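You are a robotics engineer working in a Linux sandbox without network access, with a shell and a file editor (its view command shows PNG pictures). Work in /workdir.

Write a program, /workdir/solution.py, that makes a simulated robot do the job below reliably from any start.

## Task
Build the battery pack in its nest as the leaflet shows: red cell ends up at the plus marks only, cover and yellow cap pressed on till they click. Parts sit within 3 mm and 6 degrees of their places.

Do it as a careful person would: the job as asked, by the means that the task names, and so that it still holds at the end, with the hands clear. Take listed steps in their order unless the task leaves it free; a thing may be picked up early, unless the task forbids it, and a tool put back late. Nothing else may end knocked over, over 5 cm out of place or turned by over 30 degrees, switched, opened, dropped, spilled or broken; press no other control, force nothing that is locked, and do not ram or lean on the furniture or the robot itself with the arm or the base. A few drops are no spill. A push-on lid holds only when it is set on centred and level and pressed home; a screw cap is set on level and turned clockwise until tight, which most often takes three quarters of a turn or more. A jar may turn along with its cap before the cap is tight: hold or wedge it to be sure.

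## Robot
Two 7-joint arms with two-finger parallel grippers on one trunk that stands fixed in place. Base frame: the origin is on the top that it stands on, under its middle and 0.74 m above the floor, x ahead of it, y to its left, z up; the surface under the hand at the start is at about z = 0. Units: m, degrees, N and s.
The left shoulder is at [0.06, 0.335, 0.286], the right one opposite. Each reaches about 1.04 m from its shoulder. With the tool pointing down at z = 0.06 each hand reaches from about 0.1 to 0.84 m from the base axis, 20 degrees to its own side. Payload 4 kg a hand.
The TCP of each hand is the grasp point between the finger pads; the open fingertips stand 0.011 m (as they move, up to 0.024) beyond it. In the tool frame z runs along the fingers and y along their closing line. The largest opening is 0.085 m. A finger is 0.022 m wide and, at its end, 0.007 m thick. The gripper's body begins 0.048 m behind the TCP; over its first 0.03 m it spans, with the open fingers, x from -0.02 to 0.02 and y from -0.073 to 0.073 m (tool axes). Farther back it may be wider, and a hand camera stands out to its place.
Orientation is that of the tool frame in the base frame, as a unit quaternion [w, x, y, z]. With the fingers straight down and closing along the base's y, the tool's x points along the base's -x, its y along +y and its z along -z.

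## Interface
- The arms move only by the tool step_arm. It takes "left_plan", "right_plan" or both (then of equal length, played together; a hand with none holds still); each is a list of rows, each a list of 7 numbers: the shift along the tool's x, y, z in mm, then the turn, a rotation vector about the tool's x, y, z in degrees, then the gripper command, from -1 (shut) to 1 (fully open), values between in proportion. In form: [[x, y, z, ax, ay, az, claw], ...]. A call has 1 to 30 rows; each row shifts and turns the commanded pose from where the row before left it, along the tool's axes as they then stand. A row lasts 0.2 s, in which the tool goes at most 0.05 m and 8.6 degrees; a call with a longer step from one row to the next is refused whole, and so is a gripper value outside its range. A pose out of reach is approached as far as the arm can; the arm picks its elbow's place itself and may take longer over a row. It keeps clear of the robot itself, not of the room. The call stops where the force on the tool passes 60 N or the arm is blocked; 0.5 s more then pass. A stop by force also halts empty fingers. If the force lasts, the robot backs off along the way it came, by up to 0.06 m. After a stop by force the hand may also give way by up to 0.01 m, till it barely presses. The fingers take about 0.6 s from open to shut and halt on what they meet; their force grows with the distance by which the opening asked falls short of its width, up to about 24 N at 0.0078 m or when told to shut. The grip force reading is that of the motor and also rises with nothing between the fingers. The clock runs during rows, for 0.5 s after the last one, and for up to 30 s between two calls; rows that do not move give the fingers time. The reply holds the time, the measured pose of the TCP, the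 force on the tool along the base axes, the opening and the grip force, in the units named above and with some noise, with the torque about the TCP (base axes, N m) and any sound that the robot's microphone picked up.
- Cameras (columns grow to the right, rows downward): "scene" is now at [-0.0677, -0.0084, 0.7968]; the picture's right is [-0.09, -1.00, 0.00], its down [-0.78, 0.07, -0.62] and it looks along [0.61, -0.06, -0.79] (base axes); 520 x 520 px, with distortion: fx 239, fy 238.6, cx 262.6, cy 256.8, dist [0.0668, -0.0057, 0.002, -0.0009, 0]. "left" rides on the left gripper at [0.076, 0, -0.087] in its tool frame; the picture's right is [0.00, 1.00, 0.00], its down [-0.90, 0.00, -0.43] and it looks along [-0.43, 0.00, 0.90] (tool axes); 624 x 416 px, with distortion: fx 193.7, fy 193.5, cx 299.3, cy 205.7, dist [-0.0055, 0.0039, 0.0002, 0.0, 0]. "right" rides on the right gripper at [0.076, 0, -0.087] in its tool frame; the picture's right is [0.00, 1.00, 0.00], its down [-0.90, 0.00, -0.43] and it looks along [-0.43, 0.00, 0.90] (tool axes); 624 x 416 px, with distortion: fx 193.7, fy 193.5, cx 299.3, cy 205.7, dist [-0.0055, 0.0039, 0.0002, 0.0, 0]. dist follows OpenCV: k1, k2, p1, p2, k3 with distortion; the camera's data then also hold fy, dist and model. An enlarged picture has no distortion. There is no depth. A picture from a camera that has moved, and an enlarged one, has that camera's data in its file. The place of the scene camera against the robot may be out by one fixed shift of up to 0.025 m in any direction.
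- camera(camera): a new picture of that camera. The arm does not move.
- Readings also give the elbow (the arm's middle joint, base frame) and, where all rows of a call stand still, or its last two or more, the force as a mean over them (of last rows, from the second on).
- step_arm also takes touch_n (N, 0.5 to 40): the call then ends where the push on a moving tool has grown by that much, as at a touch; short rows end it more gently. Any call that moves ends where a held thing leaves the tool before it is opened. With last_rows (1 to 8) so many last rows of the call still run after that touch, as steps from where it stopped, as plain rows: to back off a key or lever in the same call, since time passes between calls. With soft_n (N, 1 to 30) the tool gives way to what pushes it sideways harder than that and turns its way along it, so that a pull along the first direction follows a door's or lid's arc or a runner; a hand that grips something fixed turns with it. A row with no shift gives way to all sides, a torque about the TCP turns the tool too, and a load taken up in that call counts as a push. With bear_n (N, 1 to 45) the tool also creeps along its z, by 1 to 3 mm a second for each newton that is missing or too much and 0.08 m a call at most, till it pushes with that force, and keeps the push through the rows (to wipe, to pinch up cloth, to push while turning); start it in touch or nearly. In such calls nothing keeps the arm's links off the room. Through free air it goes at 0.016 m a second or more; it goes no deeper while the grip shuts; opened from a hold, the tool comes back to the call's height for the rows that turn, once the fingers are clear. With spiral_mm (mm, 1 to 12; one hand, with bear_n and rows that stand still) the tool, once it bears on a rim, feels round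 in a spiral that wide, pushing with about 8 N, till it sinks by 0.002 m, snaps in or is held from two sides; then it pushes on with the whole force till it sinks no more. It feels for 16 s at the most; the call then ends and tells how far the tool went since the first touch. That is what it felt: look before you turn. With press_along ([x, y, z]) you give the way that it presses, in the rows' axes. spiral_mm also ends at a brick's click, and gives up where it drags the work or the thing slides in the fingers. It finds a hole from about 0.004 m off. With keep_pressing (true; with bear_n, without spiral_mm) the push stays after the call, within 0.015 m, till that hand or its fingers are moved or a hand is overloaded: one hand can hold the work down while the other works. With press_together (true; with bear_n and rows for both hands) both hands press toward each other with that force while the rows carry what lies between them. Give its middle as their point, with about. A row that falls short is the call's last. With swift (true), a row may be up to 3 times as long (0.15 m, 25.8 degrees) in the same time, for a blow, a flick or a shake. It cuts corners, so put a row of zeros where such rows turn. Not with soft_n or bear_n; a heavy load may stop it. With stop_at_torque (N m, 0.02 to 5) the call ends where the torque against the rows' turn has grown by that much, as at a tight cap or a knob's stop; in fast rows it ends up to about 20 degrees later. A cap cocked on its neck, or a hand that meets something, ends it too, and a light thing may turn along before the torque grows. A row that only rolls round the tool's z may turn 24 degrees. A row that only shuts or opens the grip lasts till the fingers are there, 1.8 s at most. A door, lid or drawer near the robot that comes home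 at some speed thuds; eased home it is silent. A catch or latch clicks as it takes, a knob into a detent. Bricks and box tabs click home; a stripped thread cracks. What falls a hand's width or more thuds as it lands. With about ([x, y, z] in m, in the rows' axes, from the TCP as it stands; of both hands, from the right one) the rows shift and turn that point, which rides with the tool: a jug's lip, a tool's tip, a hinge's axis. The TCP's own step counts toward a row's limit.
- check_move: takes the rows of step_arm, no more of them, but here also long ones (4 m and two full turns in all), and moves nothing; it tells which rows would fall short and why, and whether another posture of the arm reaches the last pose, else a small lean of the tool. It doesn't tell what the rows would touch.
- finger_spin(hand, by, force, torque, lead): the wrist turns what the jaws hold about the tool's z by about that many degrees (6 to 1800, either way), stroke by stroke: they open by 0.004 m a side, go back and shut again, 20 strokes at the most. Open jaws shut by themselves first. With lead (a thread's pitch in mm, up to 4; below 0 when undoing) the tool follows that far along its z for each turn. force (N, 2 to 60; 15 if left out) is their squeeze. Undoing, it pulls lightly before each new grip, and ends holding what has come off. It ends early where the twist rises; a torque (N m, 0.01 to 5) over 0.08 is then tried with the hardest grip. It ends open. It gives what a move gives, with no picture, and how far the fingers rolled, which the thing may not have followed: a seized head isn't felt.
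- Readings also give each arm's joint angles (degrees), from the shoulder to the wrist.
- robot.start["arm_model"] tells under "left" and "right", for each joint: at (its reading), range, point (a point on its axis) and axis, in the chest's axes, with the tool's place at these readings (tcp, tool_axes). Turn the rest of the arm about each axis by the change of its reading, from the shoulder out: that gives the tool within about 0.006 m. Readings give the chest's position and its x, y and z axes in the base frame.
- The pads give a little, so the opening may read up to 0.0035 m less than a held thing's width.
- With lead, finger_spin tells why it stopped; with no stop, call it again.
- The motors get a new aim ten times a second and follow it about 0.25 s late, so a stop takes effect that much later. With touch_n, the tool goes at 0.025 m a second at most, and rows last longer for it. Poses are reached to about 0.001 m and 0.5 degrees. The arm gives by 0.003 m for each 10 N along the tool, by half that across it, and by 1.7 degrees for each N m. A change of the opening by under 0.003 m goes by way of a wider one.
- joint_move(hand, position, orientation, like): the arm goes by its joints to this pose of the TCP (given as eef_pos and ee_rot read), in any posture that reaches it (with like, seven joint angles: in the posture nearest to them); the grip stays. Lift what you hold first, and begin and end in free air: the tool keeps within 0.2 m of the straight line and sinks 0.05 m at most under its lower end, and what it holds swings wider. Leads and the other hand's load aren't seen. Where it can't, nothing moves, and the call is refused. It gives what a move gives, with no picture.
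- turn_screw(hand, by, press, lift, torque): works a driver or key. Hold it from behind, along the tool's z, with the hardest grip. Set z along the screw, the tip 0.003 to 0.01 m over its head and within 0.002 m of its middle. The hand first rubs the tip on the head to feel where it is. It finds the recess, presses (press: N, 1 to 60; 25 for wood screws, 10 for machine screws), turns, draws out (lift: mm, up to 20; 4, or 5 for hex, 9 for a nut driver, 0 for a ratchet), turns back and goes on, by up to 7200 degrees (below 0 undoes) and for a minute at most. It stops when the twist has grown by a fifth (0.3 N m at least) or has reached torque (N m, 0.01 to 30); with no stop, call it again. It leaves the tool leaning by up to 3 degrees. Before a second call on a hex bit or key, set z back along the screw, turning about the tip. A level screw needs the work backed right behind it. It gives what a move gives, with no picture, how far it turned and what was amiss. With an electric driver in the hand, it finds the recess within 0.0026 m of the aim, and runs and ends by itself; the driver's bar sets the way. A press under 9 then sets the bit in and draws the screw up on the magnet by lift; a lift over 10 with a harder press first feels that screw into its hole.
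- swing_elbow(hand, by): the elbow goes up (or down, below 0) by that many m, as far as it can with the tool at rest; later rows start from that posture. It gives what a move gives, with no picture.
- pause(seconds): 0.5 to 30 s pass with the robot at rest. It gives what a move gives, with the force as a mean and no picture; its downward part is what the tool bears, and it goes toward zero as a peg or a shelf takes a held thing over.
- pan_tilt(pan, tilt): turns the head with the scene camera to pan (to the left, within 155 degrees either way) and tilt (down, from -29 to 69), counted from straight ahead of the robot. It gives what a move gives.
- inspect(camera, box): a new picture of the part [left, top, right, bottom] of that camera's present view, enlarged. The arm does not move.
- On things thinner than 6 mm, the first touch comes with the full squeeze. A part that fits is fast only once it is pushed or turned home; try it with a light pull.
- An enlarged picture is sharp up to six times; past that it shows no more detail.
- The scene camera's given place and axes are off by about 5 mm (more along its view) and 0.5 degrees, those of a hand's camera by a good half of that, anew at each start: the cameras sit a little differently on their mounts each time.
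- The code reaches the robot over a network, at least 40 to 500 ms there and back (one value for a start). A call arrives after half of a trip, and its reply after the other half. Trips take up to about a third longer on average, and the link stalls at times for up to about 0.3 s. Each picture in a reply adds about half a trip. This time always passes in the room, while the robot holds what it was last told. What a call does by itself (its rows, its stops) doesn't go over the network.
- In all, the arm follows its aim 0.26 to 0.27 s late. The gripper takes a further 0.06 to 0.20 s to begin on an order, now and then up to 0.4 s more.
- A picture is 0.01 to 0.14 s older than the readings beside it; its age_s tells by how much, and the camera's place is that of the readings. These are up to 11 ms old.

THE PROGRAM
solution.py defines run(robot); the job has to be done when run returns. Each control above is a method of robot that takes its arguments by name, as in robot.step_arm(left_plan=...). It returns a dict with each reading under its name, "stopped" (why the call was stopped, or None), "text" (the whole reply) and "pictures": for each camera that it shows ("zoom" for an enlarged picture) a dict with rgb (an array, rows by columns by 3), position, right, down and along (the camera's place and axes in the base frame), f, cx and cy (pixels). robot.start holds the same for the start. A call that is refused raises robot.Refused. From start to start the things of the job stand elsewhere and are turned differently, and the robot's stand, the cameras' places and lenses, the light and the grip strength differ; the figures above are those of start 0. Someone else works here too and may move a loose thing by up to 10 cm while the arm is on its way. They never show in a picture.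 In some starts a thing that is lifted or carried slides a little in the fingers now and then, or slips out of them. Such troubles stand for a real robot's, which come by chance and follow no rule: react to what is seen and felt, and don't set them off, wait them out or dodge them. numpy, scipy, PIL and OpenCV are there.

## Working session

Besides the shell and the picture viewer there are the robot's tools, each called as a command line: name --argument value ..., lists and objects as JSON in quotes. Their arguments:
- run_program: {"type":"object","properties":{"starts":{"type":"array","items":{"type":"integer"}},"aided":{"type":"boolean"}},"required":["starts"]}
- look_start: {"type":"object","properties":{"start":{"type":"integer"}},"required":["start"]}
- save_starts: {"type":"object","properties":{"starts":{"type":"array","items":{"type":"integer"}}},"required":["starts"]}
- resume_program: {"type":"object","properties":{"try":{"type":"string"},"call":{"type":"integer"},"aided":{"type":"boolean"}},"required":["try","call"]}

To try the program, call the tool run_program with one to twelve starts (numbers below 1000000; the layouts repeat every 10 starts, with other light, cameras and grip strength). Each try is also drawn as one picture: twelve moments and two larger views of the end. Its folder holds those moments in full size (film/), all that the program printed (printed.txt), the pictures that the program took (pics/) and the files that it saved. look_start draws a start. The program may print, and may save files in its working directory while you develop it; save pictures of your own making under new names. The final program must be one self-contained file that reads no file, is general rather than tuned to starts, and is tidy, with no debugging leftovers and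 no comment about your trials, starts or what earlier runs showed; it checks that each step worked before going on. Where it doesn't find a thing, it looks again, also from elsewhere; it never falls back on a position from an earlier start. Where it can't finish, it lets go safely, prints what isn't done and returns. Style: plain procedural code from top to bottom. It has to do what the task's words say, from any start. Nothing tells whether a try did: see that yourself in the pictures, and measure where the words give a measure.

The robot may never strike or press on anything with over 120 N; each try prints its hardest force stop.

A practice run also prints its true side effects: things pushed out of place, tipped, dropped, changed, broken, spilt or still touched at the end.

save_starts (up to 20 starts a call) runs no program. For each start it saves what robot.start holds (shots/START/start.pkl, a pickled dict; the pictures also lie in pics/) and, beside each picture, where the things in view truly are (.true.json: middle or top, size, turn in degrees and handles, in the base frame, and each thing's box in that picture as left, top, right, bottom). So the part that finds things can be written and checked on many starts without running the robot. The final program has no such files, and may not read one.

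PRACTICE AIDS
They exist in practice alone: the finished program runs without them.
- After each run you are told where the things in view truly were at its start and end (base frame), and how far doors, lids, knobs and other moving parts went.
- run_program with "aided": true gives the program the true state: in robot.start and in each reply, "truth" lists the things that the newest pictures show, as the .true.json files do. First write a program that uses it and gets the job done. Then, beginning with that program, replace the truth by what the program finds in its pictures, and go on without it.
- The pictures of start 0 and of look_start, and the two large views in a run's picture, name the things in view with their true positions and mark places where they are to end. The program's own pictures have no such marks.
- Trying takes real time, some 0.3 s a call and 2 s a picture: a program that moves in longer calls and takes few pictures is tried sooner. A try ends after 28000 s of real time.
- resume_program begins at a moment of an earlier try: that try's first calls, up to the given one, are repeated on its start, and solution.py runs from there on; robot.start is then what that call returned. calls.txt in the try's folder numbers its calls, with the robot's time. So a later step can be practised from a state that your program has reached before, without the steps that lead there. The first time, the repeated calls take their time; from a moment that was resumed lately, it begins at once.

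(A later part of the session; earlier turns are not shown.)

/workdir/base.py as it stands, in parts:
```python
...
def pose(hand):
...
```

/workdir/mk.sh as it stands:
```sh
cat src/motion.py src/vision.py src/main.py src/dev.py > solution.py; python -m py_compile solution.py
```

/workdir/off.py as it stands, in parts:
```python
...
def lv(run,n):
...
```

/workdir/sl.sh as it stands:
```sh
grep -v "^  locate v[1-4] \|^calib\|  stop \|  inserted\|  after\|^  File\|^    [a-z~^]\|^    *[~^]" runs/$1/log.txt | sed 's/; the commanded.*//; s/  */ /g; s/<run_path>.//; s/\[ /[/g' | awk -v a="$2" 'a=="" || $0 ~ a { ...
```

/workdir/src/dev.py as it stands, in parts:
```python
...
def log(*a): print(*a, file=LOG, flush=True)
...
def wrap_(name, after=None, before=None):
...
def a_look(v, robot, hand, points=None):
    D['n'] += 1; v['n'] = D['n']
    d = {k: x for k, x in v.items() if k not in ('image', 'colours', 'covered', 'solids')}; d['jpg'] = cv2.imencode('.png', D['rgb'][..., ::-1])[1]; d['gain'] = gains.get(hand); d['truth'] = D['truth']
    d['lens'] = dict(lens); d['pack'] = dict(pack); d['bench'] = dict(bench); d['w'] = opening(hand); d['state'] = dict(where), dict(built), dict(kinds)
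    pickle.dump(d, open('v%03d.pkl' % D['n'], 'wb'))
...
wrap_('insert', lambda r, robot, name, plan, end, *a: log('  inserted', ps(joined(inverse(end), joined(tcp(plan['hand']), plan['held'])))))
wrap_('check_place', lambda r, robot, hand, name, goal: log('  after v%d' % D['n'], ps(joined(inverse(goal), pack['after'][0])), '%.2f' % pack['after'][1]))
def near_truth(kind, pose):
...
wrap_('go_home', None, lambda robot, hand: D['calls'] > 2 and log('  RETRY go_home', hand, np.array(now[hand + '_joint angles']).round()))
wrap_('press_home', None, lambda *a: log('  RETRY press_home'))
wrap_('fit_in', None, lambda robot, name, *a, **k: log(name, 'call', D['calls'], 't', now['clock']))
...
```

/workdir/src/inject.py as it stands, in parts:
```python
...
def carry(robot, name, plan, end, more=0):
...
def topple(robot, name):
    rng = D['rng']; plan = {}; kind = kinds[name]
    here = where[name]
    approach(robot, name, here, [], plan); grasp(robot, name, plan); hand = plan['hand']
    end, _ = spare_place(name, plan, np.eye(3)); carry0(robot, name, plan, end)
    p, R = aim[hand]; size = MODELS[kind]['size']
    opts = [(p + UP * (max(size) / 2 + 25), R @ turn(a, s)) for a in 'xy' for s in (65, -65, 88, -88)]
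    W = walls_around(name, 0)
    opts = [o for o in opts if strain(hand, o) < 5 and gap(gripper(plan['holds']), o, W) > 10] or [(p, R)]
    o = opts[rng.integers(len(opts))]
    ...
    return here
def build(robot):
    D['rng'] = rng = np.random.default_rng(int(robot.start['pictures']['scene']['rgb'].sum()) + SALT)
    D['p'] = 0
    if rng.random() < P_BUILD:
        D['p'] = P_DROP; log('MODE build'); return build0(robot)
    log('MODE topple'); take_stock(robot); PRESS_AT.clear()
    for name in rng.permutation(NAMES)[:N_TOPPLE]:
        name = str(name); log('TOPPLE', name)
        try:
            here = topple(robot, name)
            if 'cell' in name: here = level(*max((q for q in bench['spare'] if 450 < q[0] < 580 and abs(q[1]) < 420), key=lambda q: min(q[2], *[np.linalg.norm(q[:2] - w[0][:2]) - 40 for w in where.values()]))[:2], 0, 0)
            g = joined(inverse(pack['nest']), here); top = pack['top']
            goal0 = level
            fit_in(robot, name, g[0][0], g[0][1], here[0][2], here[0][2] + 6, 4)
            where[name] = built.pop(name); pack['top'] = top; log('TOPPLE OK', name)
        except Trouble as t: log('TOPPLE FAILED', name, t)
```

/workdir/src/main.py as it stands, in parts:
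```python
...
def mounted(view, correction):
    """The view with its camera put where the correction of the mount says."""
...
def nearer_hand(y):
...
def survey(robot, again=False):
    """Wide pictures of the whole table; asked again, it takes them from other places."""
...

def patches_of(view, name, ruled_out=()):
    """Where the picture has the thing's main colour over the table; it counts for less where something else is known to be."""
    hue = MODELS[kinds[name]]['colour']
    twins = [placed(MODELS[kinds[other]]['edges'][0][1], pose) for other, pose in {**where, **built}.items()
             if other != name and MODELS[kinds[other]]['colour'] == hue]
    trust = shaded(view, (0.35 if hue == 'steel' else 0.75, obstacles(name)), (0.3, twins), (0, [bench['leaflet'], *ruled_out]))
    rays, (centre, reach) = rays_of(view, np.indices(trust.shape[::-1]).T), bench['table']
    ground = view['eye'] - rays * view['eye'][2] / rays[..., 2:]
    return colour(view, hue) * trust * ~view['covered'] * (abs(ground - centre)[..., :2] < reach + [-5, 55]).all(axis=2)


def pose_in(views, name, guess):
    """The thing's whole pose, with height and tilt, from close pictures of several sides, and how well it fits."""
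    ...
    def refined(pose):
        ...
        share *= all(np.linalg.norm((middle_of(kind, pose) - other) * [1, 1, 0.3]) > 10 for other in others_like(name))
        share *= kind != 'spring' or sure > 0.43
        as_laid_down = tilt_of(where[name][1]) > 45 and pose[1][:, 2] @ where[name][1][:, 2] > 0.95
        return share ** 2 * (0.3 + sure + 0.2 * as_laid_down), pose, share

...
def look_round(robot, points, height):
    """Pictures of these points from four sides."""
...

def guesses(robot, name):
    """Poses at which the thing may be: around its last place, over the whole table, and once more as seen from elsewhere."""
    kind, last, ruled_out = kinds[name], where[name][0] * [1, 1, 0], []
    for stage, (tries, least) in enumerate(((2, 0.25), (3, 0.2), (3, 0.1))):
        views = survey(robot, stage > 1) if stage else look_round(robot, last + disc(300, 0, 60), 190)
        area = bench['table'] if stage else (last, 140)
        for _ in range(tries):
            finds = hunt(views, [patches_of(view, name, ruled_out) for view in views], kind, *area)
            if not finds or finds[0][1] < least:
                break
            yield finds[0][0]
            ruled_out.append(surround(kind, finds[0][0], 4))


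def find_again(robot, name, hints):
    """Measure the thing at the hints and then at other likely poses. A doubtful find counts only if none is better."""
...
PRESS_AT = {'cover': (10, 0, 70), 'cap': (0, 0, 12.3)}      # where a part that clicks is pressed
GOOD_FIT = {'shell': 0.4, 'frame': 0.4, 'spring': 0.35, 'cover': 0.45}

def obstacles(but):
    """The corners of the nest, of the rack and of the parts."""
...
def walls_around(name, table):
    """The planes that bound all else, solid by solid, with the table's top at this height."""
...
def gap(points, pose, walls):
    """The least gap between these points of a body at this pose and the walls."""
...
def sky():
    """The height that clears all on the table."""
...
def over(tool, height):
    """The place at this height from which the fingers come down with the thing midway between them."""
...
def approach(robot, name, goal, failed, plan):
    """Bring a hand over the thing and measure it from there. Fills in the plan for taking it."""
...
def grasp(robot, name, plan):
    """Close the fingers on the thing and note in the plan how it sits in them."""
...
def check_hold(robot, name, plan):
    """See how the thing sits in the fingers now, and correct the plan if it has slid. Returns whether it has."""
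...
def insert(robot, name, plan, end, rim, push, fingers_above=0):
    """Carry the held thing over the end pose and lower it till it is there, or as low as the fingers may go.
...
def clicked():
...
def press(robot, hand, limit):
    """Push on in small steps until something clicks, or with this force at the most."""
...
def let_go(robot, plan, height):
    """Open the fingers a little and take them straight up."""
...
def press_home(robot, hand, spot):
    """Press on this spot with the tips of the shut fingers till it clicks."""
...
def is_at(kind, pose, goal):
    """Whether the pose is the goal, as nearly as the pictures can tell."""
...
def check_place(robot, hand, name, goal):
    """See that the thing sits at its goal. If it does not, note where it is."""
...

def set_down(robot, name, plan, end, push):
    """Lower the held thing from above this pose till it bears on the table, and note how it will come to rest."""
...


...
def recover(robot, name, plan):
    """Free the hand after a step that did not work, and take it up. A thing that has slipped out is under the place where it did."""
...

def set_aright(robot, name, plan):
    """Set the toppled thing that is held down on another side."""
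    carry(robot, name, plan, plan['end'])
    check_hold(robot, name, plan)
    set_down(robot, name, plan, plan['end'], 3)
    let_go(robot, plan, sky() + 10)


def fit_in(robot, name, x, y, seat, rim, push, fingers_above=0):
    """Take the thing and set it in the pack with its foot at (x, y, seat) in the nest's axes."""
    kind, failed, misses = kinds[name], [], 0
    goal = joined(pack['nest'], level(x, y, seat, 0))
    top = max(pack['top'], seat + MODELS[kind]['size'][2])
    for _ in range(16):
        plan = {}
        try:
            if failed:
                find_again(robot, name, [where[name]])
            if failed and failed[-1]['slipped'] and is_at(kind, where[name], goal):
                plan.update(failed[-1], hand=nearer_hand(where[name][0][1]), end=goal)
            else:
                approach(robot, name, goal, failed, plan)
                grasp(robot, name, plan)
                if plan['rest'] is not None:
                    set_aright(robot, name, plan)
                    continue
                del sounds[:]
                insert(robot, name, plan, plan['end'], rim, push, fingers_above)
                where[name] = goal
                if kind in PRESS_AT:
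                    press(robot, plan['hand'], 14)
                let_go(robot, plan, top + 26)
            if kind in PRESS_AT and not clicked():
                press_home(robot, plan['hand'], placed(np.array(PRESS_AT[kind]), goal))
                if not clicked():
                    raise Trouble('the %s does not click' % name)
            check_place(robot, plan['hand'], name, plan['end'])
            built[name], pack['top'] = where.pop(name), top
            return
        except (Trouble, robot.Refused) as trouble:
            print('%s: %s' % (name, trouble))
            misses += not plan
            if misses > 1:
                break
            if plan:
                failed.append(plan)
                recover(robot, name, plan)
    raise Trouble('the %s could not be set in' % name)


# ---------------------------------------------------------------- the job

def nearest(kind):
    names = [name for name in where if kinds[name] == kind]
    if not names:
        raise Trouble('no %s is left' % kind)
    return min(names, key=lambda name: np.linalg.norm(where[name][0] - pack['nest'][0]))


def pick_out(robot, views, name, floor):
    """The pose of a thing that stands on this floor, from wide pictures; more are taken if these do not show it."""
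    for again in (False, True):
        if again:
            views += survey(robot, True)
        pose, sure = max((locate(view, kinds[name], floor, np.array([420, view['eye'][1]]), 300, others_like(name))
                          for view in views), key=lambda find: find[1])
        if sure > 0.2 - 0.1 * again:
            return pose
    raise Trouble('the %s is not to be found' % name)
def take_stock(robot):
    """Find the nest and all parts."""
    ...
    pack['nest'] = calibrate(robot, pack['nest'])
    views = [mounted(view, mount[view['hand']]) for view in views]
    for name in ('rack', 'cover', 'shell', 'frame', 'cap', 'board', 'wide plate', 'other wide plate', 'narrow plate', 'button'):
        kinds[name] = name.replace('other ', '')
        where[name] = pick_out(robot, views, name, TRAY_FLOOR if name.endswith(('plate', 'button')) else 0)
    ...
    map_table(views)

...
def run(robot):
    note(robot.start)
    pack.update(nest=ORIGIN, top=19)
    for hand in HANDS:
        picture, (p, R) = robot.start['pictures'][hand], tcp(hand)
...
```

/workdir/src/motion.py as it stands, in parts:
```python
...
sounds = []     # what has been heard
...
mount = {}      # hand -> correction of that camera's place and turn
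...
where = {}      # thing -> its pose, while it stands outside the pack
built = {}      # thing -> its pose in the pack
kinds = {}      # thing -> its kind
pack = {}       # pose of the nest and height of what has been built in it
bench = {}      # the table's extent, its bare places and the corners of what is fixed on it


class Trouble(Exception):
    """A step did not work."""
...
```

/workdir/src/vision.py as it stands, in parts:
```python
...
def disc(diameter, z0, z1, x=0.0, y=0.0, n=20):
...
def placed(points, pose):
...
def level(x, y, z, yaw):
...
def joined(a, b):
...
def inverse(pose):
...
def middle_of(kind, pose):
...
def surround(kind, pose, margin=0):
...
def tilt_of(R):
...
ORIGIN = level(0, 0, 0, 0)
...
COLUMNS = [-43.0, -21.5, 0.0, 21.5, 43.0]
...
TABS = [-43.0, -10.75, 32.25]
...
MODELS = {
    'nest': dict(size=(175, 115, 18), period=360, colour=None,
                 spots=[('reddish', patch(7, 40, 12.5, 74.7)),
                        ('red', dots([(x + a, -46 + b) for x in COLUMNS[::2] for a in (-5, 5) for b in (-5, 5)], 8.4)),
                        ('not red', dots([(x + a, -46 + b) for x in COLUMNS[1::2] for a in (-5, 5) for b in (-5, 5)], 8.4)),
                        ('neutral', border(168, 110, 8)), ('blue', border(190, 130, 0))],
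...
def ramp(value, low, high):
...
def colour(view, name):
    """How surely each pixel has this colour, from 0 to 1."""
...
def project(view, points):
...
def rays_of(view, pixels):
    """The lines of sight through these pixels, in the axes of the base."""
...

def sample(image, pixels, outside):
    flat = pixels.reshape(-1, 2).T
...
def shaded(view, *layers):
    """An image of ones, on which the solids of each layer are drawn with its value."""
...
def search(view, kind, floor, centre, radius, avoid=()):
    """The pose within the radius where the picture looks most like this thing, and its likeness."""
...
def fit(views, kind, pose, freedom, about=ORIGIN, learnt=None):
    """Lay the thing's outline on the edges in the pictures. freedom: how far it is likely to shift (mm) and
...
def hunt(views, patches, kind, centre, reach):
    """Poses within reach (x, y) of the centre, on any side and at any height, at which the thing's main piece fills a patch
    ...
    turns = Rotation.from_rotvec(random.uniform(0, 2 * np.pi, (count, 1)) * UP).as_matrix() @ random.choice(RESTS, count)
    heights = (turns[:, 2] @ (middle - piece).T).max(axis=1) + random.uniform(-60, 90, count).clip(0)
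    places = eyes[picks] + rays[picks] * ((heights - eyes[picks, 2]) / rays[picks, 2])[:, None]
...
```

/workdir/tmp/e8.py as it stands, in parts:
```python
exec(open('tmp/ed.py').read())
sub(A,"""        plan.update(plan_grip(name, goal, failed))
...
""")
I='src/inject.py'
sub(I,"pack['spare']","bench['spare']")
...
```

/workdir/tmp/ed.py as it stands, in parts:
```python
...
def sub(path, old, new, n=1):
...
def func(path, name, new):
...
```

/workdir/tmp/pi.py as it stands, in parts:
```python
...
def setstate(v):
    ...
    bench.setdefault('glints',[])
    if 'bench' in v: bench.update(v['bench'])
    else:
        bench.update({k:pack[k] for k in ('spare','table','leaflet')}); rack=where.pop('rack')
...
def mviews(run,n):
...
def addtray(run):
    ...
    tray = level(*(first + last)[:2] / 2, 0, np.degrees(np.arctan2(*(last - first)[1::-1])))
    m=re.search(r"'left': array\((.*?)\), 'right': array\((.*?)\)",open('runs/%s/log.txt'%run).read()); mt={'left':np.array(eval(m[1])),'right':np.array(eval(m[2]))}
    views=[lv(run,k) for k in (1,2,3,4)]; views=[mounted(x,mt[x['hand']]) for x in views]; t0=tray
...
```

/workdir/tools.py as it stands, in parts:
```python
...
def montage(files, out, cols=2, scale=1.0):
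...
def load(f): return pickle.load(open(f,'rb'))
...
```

View /workdir/tmp/m.png

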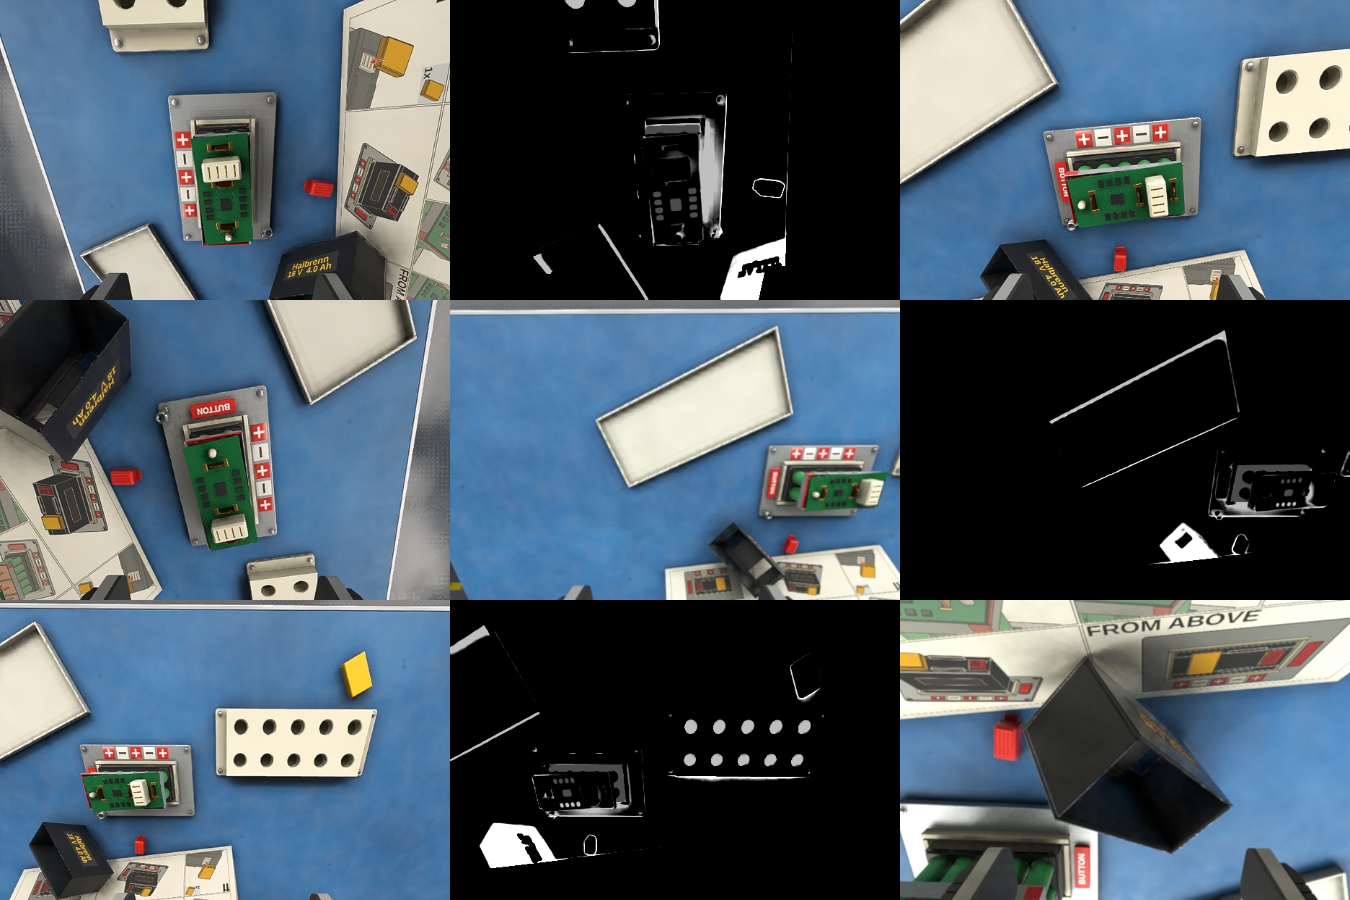

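```bash
cd /workdir && cat > tmp/t.py <<'E'
exec(open('tmp/pi.py').read())
ims=[]
for run,n in (('030_start8',118),('030_start2',155),('030_start3',131),('030_start6',123)):
    V,name,g,r=mviews(run,n)
    ims.append(cv2.resize(V[1]['rgb'],(450,300)))
    for k in ('button','spring','board'):
        goal=built[k]; where[k]=built.pop(k)
        q=[fit([v],k,goal,(3,3,0,0,0,3)) for v in V]
        p,s=pose_in(V,k,goal)
        print(run,k,['%.2f%s'%(s,'at'*int(is_at(k,p_,goal))) for p_,s in q],'measure %.2f'%s,is_at(k,p,goal),(p[0]-goal[0]).round(1))
montage(ims,'tmp/m.png',2,1)
E
timeout 500 python tmp/t.py; for k in spring button board; do echo -n "$k after: "; for r in runs/025_*; do sh sl.sh $(basename $r) "^$k" 0 >/dev/null; awk -v k="^$k call" '$0~k{f=1} f&&/  after/{printf "%s ",$NF; exit}' $r/log.txt; done; echo; done
```

```text
030_start8 button ['0.00at', '0.00at', '0.00at', '0.36at'] measure 0.57 False [ 36.8 -43.4 -78.8]
030_start8 spring ['0.00at', '0.00at', '0.00at', '0.00at'] measure 0.00 True [-1.4 -0.2 -2.4]
030_start8 board ['0.98at', '0.95at', '0.97at', '0.95at'] measure 0.96 True [-0.6 -1.9 -0.5]
030_start2 button ['0.83', '0.51at', '0.94', '0.70at'] measure 0.78 False [ 1.2 -1.8  0.3]
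030_start2 spring ['0.00at', '0.00at', '0.00at', '0.00at'] measure 0.00 False [ 2.   3.  -1.8]
030_start2 board ['0.53at', '0.55at', '0.82at', '0.84at'] measure 0.87 True [-0.4 -2.  -0.3]
030_start3 button ['0.22', '0.31at', '0.22at', '0.40at'] measure 0.93 False [ 0.4 -1.4  2.5]
030_start3 spring ['0.00at', '0.00at', '0.00at', '0.00at'] measure 0.00 False [ 2.6  2.8 -2.6]
030_start3 board ['0.89at', '0.87at', '0.88at', '0.85at'] measure 0.87 True [ 0.7 -1.8  0.4]
030_start6 button ['0.41at', '0.48at', '0.49at', '0.67at'] measure 0.87 False [-2.7 -1.   0.4]
030_start6 spring ['0.00at', '0.00at', '0.00at', '0.00at'] measure 0.00 False [ 2.6  2.8 -2.9]
030_start6 board ['0.84at', '0.91at', '0.90at', '0.85at'] measure 0.86 True [-0.8 -1.2  0.2]
spring after: 0.57 0.73 0.71 0.71 0.80 0.83 0.83 0.80 0.82 0.60 0.71 0.71 
button after: 0.90 0.87 0.94 0.91 0.90 0.89 0.98 0.88 0.96 0.98 0.83 0.88 
board after: 1.00 0.96 0.98 0.99 1.00 1.00 0.97 0.99 0.99 0.99 0.99 0.99 
```

View /workdir/tmp/m.png

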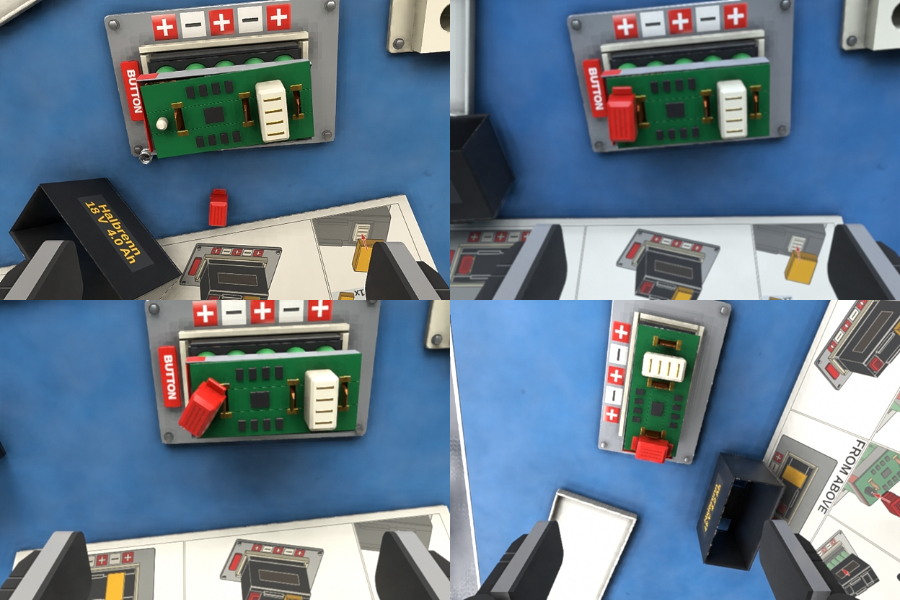

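```bash
cd /workdir && cat > tmp/e.py <<'E'
exec(open('tmp/ed.py').read())
sub(M,"""pack = {}       # pose of the nest and height of what has been built in it
bench = {}      # the table's extent, its bare places and the corners of what is fixed on it
""","""doubted = set()     # things in the pack that may have been knocked out of place
bench = {}      # the nest's pose, the table's extent, its bare places and the corners of what is fixed on it
first_views = []    # the table as it looked before the work began
""")
sub(V,"""def sample(image""","""def ground_of(view):
    \"\"\"For each pixel the point where its line of sight meets the table's plane.\"\"\"
    rays = rays_of(view, np.indices(view['covered'].shape[::-1]).T)
    return view['eye'] - rays * view['eye'][2] / rays[..., 2:]


def changed(view, before):
    \"\"\"How surely each pixel differs from an earlier picture from the same place, from 0 to 1.\"\"\"
    old = cv2.remap(before['image'], project(before, ground_of(view)).astype(np.float32), None, cv2.INTER_LINEAR)
    beyond = np.maximum(view['image'] - cv2.dilate(old, None), cv2.erode(old, None) - view['image']).max(axis=2)
    return ramp(cv2.morphologyEx(beyond, cv2.MORPH_CLOSE, np.ones((9, 9))), 0.02, 0.08)


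def sample(image""")
func(A,'patches_of','''def patches_of(view, name, ruled_out=()):
    """Where the picture has the thing's main colour over the table; it counts for less where something else is known to be."""
    hue, (centre, reach) = MODELS[kinds[name]]['colour'], bench['table']
    twins = [placed(MODELS[kinds[other]]['edges'][0][1], pose) for other, pose in {**where, **built}.items()
             if other != name and MODELS[kinds[other]]['colour'] == hue]
    trust = shaded(view, (0.35 if hue == 'steel' else 0.75, obstacles(name) + [bench['leaflet']]), (0.3, twins), (0, ruled_out))
    return colour(view, hue) * trust * ~view['covered'] * (abs(ground_of(view) - centre)[..., :2] < reach + [-5, 55]).all(axis=2)
''')
func(A,'guesses','''def guesses(robot, name):
    """Poses at which the thing may be: around its last place, wherever the table has changed, and as seen from elsewhere."""
    kind, last, ruled_out = kinds[name], where[name][0] * [1, 1, 0], []
    for stage, (tries, least) in enumerate(((2, 0.25), (3, 0.2), (3, 0.1))):
        views = survey(robot, stage > 1) if stage else look_round(robot, last + disc(300, 0, 60), 190)
        area = bench['table'] if stage else (last, 140)
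        masks = list(map(changed, views, first_views)) if stage == 1 else [shaded(view, (0, [bench['leaflet']])) for view in views]
        for _ in range(tries):
            finds = hunt(views, [mask * patches_of(view, name, ruled_out) for view, mask in zip(views, masks)], kind, *area)
            if not finds or finds[0][1] < least:
                break
            yield finds[0][0]
            ruled_out.append(surround(kind, finds[0][0], 4))
''')
sub(A,"""        share *= kind != 'spring' or sure > 0.43
""","""        share *= kind != 'spring' or sure > 0.43
        share *= max(MODELS[kind]['size']) < 100 or tilt_of(pose[1]) < 20 or gap(about[0][None], pose, walls) > -5
""")
sub(A,"""    kind = kinds[name]
    if kind.endswith('cell'):
        views = [dict""","""    kind, walls = kinds[name], walls_around(name, 0)
    if kind.endswith('cell'):
        views = [dict""")
sub(A,"""    views = [mounted(view, mount[view['hand']]) for view in views]
""","""    views = [mounted(view, mount[view['hand']]) for view in views]
    first_views.extend(views)
""")
sub(A,"""GOOD_FIT = {""","""RESTS_ON = {'board': ('narrow plate', 'wide plate', 'other wide plate'), 'spring': ('board',), 'button': ('spring',), 'cover': ('button',)}
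GOOD_FIT = {""")
sub(A,"""def set_down(robot""","""def check_again(robot, name):
    \"\"\"See whether a thing in the pack has been knocked out of place. If so, what lay under it is in doubt too.\"\"\"
    doubted.remove(name)
    goal = where[name] = built.pop(name)
    find_again(robot, name, [goal])
    if is_at(kinds[name], where[name], goal):
        built[name] = goal
        del where[name]
    else:
        print('%s: knocked out of place' % name)
        doubted.update(RESTS_ON.get(name, ()))


def on_pack(name):
    x, y, z = placed(middle_of(kinds[name], where[name]), inverse(bench['nest']))
    return z > 70 and abs(x) < 90 and abs(y) < 60


def set_down(robot""")
func(A,'set_aright','''def set_aright(robot, name, plan):
    """Set the toppled thing that is held down on another side."""
    carry(robot, name, plan, plan['end'])
    check_hold(robot, name, plan)
    set_down(robot, name, plan, plan['end'], 3)
''')
func(A,'fit_in','''def fit_in(robot, name, x, y, seat, rim, push, fingers_above=0):
    """Take the thing and set it in the pack with its foot at (x, y, seat) in the nest's axes. After a mishap it is kept
    off the pack till what it rests on has been checked; if that is out of place, the thing is left for later."""
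    kind, beneath, failed, misses = kinds[name], RESTS_ON.get(name, ()), [], 0
    goal = joined(bench['nest'], level(x, y, seat, 0))
    top = max(surround(kinds[other], pose)[:, 2].max() for other, pose in {**built, name: goal}.items())
    for _ in range(16):
        plan = {}
        try:
            if failed:
                find_again(robot, name, [where[name]])
            if failed and failed[-1]['slipped'] and is_at(kind, where[name], goal):
                plan.update(failed[-1], hand=nearer_hand(where[name][0][1]), end=goal)
            else:
                for other in beneath:
                    if other in doubted and not on_pack(name):
                        check_again(robot, other)
                if any(other not in built for other in beneath):
                    return
                approach(robot, name, goal, failed, plan)
                grasp(robot, name, plan)
                if plan['rest'] is not None or doubted.intersection(beneath):
                    (put_aside if plan['rest'] is None else set_aright)(robot, name, plan)
                    let_go(robot, plan, sky() + 10)
                    continue
                del sounds[:]
                insert(robot, name, plan, plan['end'], rim, push, fingers_above)
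                where[name] = goal
                if kind in PRESS_AT:
                    press(robot, plan['hand'], 14)
                let_go(robot, plan, top + 26)
            if kind in PRESS_AT and not clicked():
                press_home(robot, plan['hand'], placed(np.array(PRESS_AT[kind]), goal))
                if not clicked():
                    raise Trouble('the %s does not click' % name)
            check_place(robot, plan['hand'], name, plan['end'])
            built[name] = where.pop(name)
            return
        except (Trouble, robot.Refused) as trouble:
            print('%s: %s' % (name, trouble))
            misses += not plan
            if misses > 1:
                break
            if plan:
                failed.append(plan)
                recover(robot, name, plan)
            if 'held' in plan:
                doubted.update(beneath)
    raise Trouble('the %s could not be set in' % name)
''')
func(A,'build','''def build(robot):
    """Do the first step that is not done, over and over."""
    take_stock(robot)
    names = [None] * len(STEPS)
    for _ in range(2 * len(STEPS)):
        step = next((step for step, name in enumerate(names) if name not in built), None)
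        if step is None:
            return
        kind, *seat = STEPS[step]
        names[step] = names[step] or nearest(kind)
        fit_in(robot, names[step], *seat)
    raise Trouble('the parts do not stay in the pack')
''')
sub(A,"""# ---------------------------------------------------------------- the job

""","""# ---------------------------------------------------------------- the job

# The leaflet's steps: the kind of part, the place of its foot in the nest's axes, the height at which it can first
# meet something, the push (N) that it may take on the way in and, between other cells, how low the fingers may go.
STEPS = [('shell', 0, 0, 8, 19, 8),
         *[('plus cell', x, y, 11, 32.5, 6) for x in COLUMNS[::2] for y in (12.5, -12.5)],
         *[('minus cell', x, y, 11, 32.5, 6, 78) for x in COLUMNS[1::2] for y in (12.5, -12.5)],
         ('frame', 0, 0, 66, 77, 6),
         ('narrow plate', TABS[0], 0, 77.2, 82.5, 4),
         *[('wide plate', x, 0, 77.2, 82.5, 4) for x in TABS[1:]],
         ('board', 0, 0, 81.6, 94, 4),
         ('spring', 43, 0, 83, 92, 3),
         ('button', 43, 0, 87, 96, 3),
         ('cover', 0, 0, 28.5, 106, 4),
         ('cap', -26, 0, 99, 106, 4)]


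""")
sub(A,"    pack.update(nest=ORIGIN, top=19)\n","    bench['nest'] = ORIGIN\n")
s=open(A).read().replace("pack['nest']","bench['nest']").replace("pack['after']","bench['after']"); open(A,'w').write(s)
s=open('src/dev.py').read().replace("pack['after']","bench['after']").replace("d['pack'] = dict(pack); ","")
s=s.replace("wrap_('press_home'","wrap_('check_again', None, lambda robot, name: log('  RETRY check_again', name))\nwrap_('press_home'"); open('src/dev.py','w').write(s)
s=open('src/inject.py').read().replace("pack['nest']","bench['nest']").replace("; top = pack['top']","").replace("; pack['top'] = top","").replace("PRESS_AT.clear()","PRESS_AT.clear(); RESTS_ON.clear()"); open('src/inject.py','w').write(s)
s=open('tmp/pi.py').read().replace("    if 'bench' in v: bench.update(v['bench'])\n    else:","    if 'pack' in v: pack=v['pack']; bench['nest']=pack['nest']\n    if 'bench' in v: bench.update(v['bench'])\n    else:"); open('tmp/pi.py','w').write(s)
E
python tmp/e.py; sh mk.sh; grep -n "pack\[" src/{motion,vision,main,dev,inject}.py; sed -n 20,60p off.py | cut -c1-220 | grep -n "pack" ; cat > tmp/t.py <<'E'
exec(open('tmp/pi.py').read())
ims=[]
for run,name,n in (('029_start2','frame',190),('030_start8','cover',130),('030_start1','board',167)):
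    m=re.search(r"'left': array\((.*?)\), 'right': array\((.*?)\)",open('runs/%s/log.txt'%run).read()); mt={'left':np.array(eval(m[1])),'right':np.array(eval(m[2]))}
    if run=='030_start1': n=149
    F=[lv(run,k) for k in (1,2,3,4)]; F=[mounted(x,mt[x['hand']]) for x in F]
    V=[lv(run,k) for k in range(n-3,n+1)]; setstate(V[-1]); ro=[]; masks=list(map(changed,V,F))
    for k in range(3):
        P=[a*patches_of(v,name,ro) for v,a in zip(V,masks)]
        f=hunt(V,P,name,*bench['table']); print(run,middle_of(name,f[0][0]).round(),'tilt %.0f %.2f'%(tilt_of(f[0][0][1]),f[0][1]))
        if not k: ims+= [cv2.resize(np.dstack([(p*255).astype(np.uint8)]*3),(400,267)) for p in P]
        ro.append(surround(name,f[0][0],4))
montage(ims,'tmp/m.png',4,1)
E
timeout 300 python tmp/t.py; grep -h "measure v[0-9]* spring" runs/0[23]*/log.txt | grep -- "-> \[[0-9. -]* \(7\|8\)[0-9]\.[0-9 ]\]" | cut -c1-170 | head -5; timeout 200 python tmp/pm2.py 0 030_start8 cover | cut -c1-110;  timeout 200 python tmp/pm2.py 1 030_start8 cover | cut -c1-110
```

```text
9:    lens.update(d['lens']); pack.update(d['pack']); bench.clear(); bench.update(d.get('bench',{})); return mark_fingers(d,d['w'])
16:NAMES={'pack shell':'shell','pack cell':'cell','cell frame':'frame','narrow bus plate':'narrow plate','wide bus plate':'wide plate','protection board':'board'}Traceback (most recent call last):
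  File "/workdir/tmp/t.py", line 6, in <module>
    F=[lv(run,k) for k in (1,2,3,4)]; F=[mounted(x,mt[x['hand']]) for x in F]
       ~~^^^^^^^
  File "<string>", line 28, in lv
NameError: name 'pack' is not defined. Did you mean: 'patch'?
Traceback (most recent call last):
  File "/workdir/tmp/pm2.py", line 6, in <module>
    V,name,g,r=mviews(run,n); K=kinds[name]; t=time.time()
               ~~~~~~^^^^^^^
  File "<string>", line 13, in mviews
  File "<string>", line 28, in lv
NameError: name 'pack' is not defined. Did you mean: 'patch'?
Traceback (most recent call last):
  File "/workdir/tmp/pm2.py", line 6, in <module>
    V,name,g,r=mviews(run,n); K=kinds[name]; t=time.time()
               ~~~~~~^^^^^^^
  File "<string>", line 13, in mviews
  File "<string>", line 28, in lv
NameError: name 'pack' is not defined. Did you mean: 'patch'?
```

View /workdir/tmp/m.png

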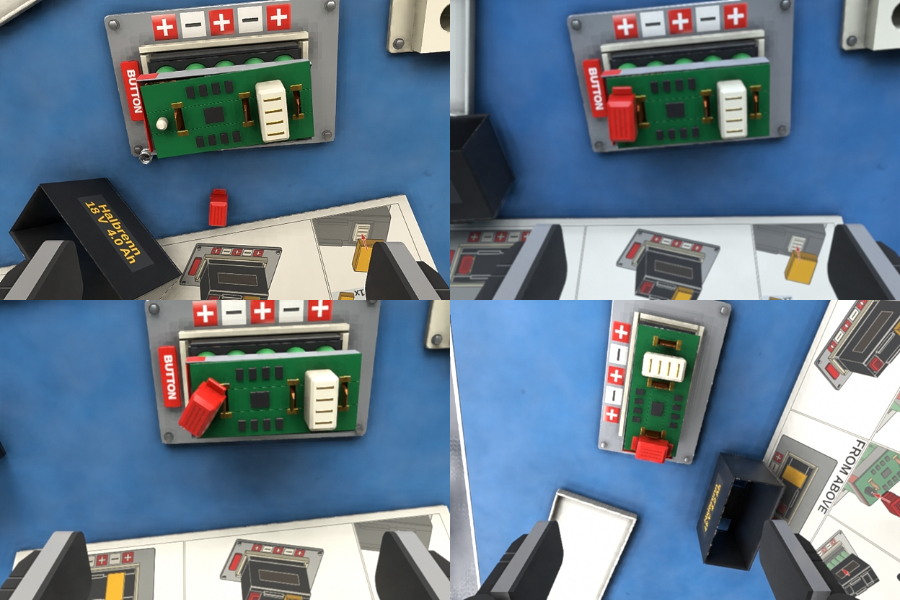

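```bash
cd /workdir && sed -i "s/pack.update(d\['pack'\]); //" off.py && timeout 300 python tmp/t.py; (timeout 200 python tmp/pm2.py 0 030_start8 cover & timeout 200 python tmp/pm2.py 1 030_start8 cover; wait) | cut -c1-110
```

```text
029_start2 [393. -58.  63.] tilt 107 0.36
029_start2 [ 427. -142.   60.] tilt 83 0.38
029_start2 [ 465. -340.   31.] tilt 99 0.25
030_start8 [290.  53.  43.] tilt 172 0.32
030_start8 [425. -90.  45.] tilt 91 0.17
030_start8 [319.  84.  81.] tilt 73 0.17
030_start1 [432.   9.  16.] tilt 6 0.27
030_start1 [433. -95.  69.] tilt 74 0.14
030_start1 [420.  19.  55.] tilt 101 0.11
t8 126 cover cove [306.  64.  57.] tilt 145 (was 174, turned 41) share 0.75 (was 0.25) up 0.15  10s
t8 118 cover cove [424. -47. 127.] tilt 169 (was 169, turned 0) share 0.30 (was 0.30) up 0.15  11s
t8 144 cover cove [ 481. -307.   42.] tilt 96 (was 96, turned 0) share 0.28 (was 0.28) up 0.13  9s
t8 134 cover cove [364. -39.  46.] tilt 173 (was 100, turned 87) share 0.28 (was 0.48) up 0.15  9s
t8 154 cover cove [356. -11.  32.] tilt 172 (was 101, turned 78) share 0.27 (was 0.39) up 0.15  9s
t8 148 cover cove [ 479. -344.   41.] tilt 115 (was 115, turned 0) share 0.39 (was 0.39) up 0.15  9s
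t8 173 cover cove [420. 401.  57.] tilt 90 (was 90, turned 0) share 0.77 (was 0.77) up 0.01  8s
t8 166 cover cove [306.  65.  58.] tilt 145 (was 145, turned 0) share 0.84 (was 0.83) up 0.15  9s
t8 180 cover cove [464. 400.  39.] tilt 0 (was 0, turned 0) share 0.82 (was 0.82) up 0.99  11s
```

View /workdir/tmp/m.png

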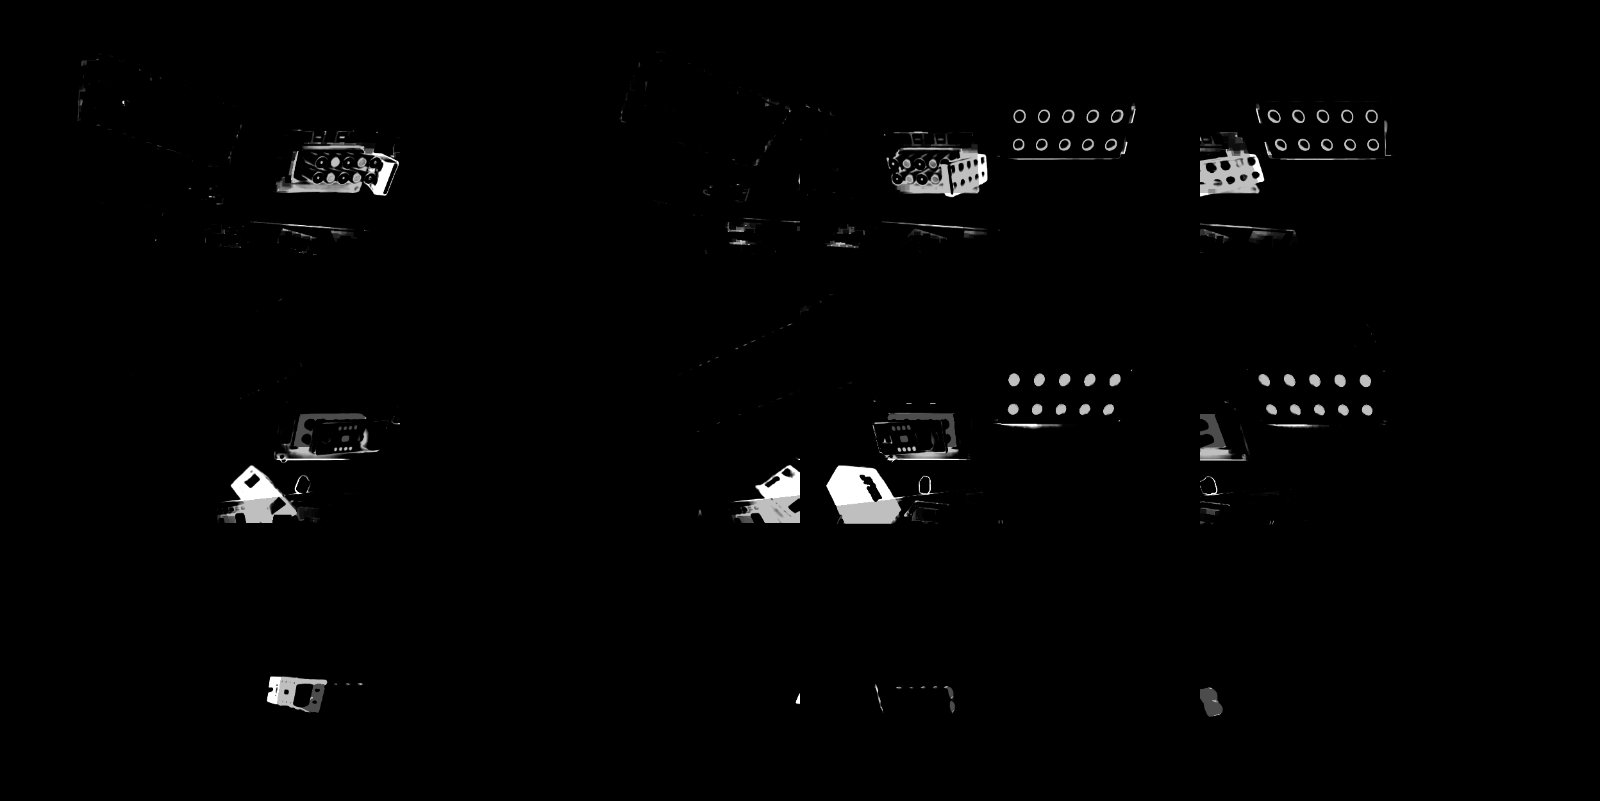

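```bash
cd /workdir && cat > tmp/e.py <<'E'
exec(open('tmp/ed.py').read())
sub(V,"""    heights = (turns[:, 2] @""","""    leans = np.eye(3)[random.integers(3, size=count)] * random.uniform(-45, 45, (count, 1)) * (random.random((count, 1)) < 0.5)
    turns = turns @ Rotation.from_rotvec(leans, degrees=True).as_matrix()
    heights = (turns[:, 2] @""")
E
cp src/vision.py tmp/vision_before.py; python tmp/e.py; sh mk.sh; timeout 200 python tmp/t.py | head -7;  (timeout 350 python tmp/pm2.py 0 030_start1 board & timeout 350 python tmp/pm2.py 1 030_start1 board; wait) | cut -c1-110 | sort -k2 -n
```

```text
029_start2 [ 422. -150.   56.] tilt 95 0.35
029_start2 [386. -76.  44.] tilt 76 0.38
029_start2 [413. -90.  63.] tilt 101 0.29
030_start8 [306.  64.  62.] tilt 142 0.50
030_start8 [426. -53.  49.] tilt 92 0.22
030_start8 [214. 113.  56.] tilt 14 0.20
030_start1 [436.  22.  38.] tilt 125 0.34
t1 141 board boar [435.  39.  49.] tilt 56 (was 102, turned 46) share 0.95 (was 0.29) up 0.70 truth [-0.4 -0.3
t1 153 board boar [435.  39.  49.] tilt 56 (was 171, turned 133) share 0.96 (was 0.60) up 0.88 truth [-0.3 -0.
t1 157 board boar [435.  17.  95.] tilt 76 (was 173, turned 111) share 0.33 (was 0.38) up 0.34  8s
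t1 161 board boar [435.  39.  49.] tilt 56 (was 143, turned 160) share 0.96 (was 0.33) up 0.90 truth [-0.3 -0.
t1 171 board boar [408.   9.  61.] tilt 128 (was 77, turned 155) share 0.54 (was 0.38) up 0.13 truth [  4.1 -1
t1 175 board boar [435.  39.  49.] tilt 56 (was 101, turned 45) share 0.97 (was 0.35) up 0.67 truth [-0.3 -0.2
t1 179 board boar [435.  39.  49.] tilt 56 (was 101, turned 46) share 0.95 (was 0.26) up 0.69 truth [-0.3 -0.3
t1 191 board boar [434.   8.  -3.] tilt 171 (was 56, turned 133) share 0.42 (was 0.93) up 0.15  7s
t1 198 board boar [448. 444.  11.] tilt 0 (was 0, turned 0) share 0.98 (was 0.98) up 1.00 truth [-0.2 -0.1  0.
```

```bash
cd /workdir && cat > tmp/reg.py <<'E'
exec(open('tmp/pi.py').read())
part=int(sys.argv[1]); tag=sys.argv[2]
if len(sys.argv)>3: exec(sys.argv[3])
F=sorted(glob.glob('runs/02[6-9]*/m*.pkl')+glob.glob('runs/030*/m*.pkl')); sel=[]; last=None
for f in F:
    name,g,r=pickle.load(open(f,'rb')); run=f.split('/')[1]
    key=(run,name,tuple((g[0]/6).round()))
    if key==last or (run=='029_start4' and name=='cap') or (run=='030_start4') or (run=='029_start2' and name=='frame'): continue
    last=key; t=tilt_of(r[0][1]); hard=min(abs(t-a) for a in (0,90,180))>8 or r[1]<.45
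    far=np.linalg.norm(g[0]-r[0][0])>12
    if hard or far: sel.append(f)
out={}
for f in sel[part::2]:
    run,n=f.split('/')[1],int(f[-7:-4]); V,name,g,r=mviews(run,n); t=time.time()
    p,s=pose_in(V,name,g); out[f]=(name,kinds[name],p,s,r,time.time()-t)
    pickle.dump(out,open('tmp/reg_%s_%d.pkl'%(tag,part),'wb'))
print(len(sel),'done')
E
cat > tmp/regc.py <<'E'
exec(open('tmp/pi.py').read())
R={t:{k:v for p in (0,1) for k,v in pickle.load(open('tmp/reg_%s_%d.pkl'%(t,p),'rb')).items()} for t in sys.argv[1:]}
keys=sorted(set.intersection(*[set(r) for r in R.values()])); bad={t:0 for t in ['rec']+list(R)}
for k in keys:
    e=R[sys.argv[1]][k]; rows={'rec':(e[4][0],e[4][1]),**{t:(R[t][k][2],R[t][k][3]) for t in R}}; best=max(s for _,s in rows.values())
    if best<1.15*GOOD_FIT.get(e[1],.6): continue
    miss=[t for t,(p,s) in rows.items() if s<best-.13 or (s<1.15*GOOD_FIT.get(e[1],.6) and s<best-.06)]
    for t in miss: bad[t]+=1
    if set(miss)-{'rec'}: print(k[5:],e[0],*['%s %.2f@%.0f'%(t,s,tilt_of(p[1])) for t,(p,s) in rows.items()])
print(len(keys),bad,{t:np.mean([v[5] for v in R[t].values()]).round(1) for t in R})
E
export OMP_NUM_THREADS=1; (python tmp/reg.py 0 a & python tmp/reg.py 1 a; wait); python tmp/regc.py a
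```

```text
155 done
155 done
026_start5/m036.pkl spring rec 0.90@163 a 0.00@0
026_start5/m084.pkl spring rec 0.40@91 a 0.00@0
026_start5/m110.pkl spring rec 0.42@88 a 0.00@90
026_start5/m121.pkl spring rec 0.44@89 a 0.00@90
026_start5/m128.pkl spring rec 0.44@89 a 0.00@90
030_start0/m034.pkl cell 5 rec 0.85@90 a 0.41@132
030_start1/m191.pkl board rec 0.93@56 a 0.42@171
030_start6/m168.pkl cap rec 0.99@179 a 0.70@165
030_start8/m058.pkl narrow plate rec 0.73@79 a 0.49@16
155 {'rec': 11, 'a': 9} {'a': np.float64(6.4)}
```

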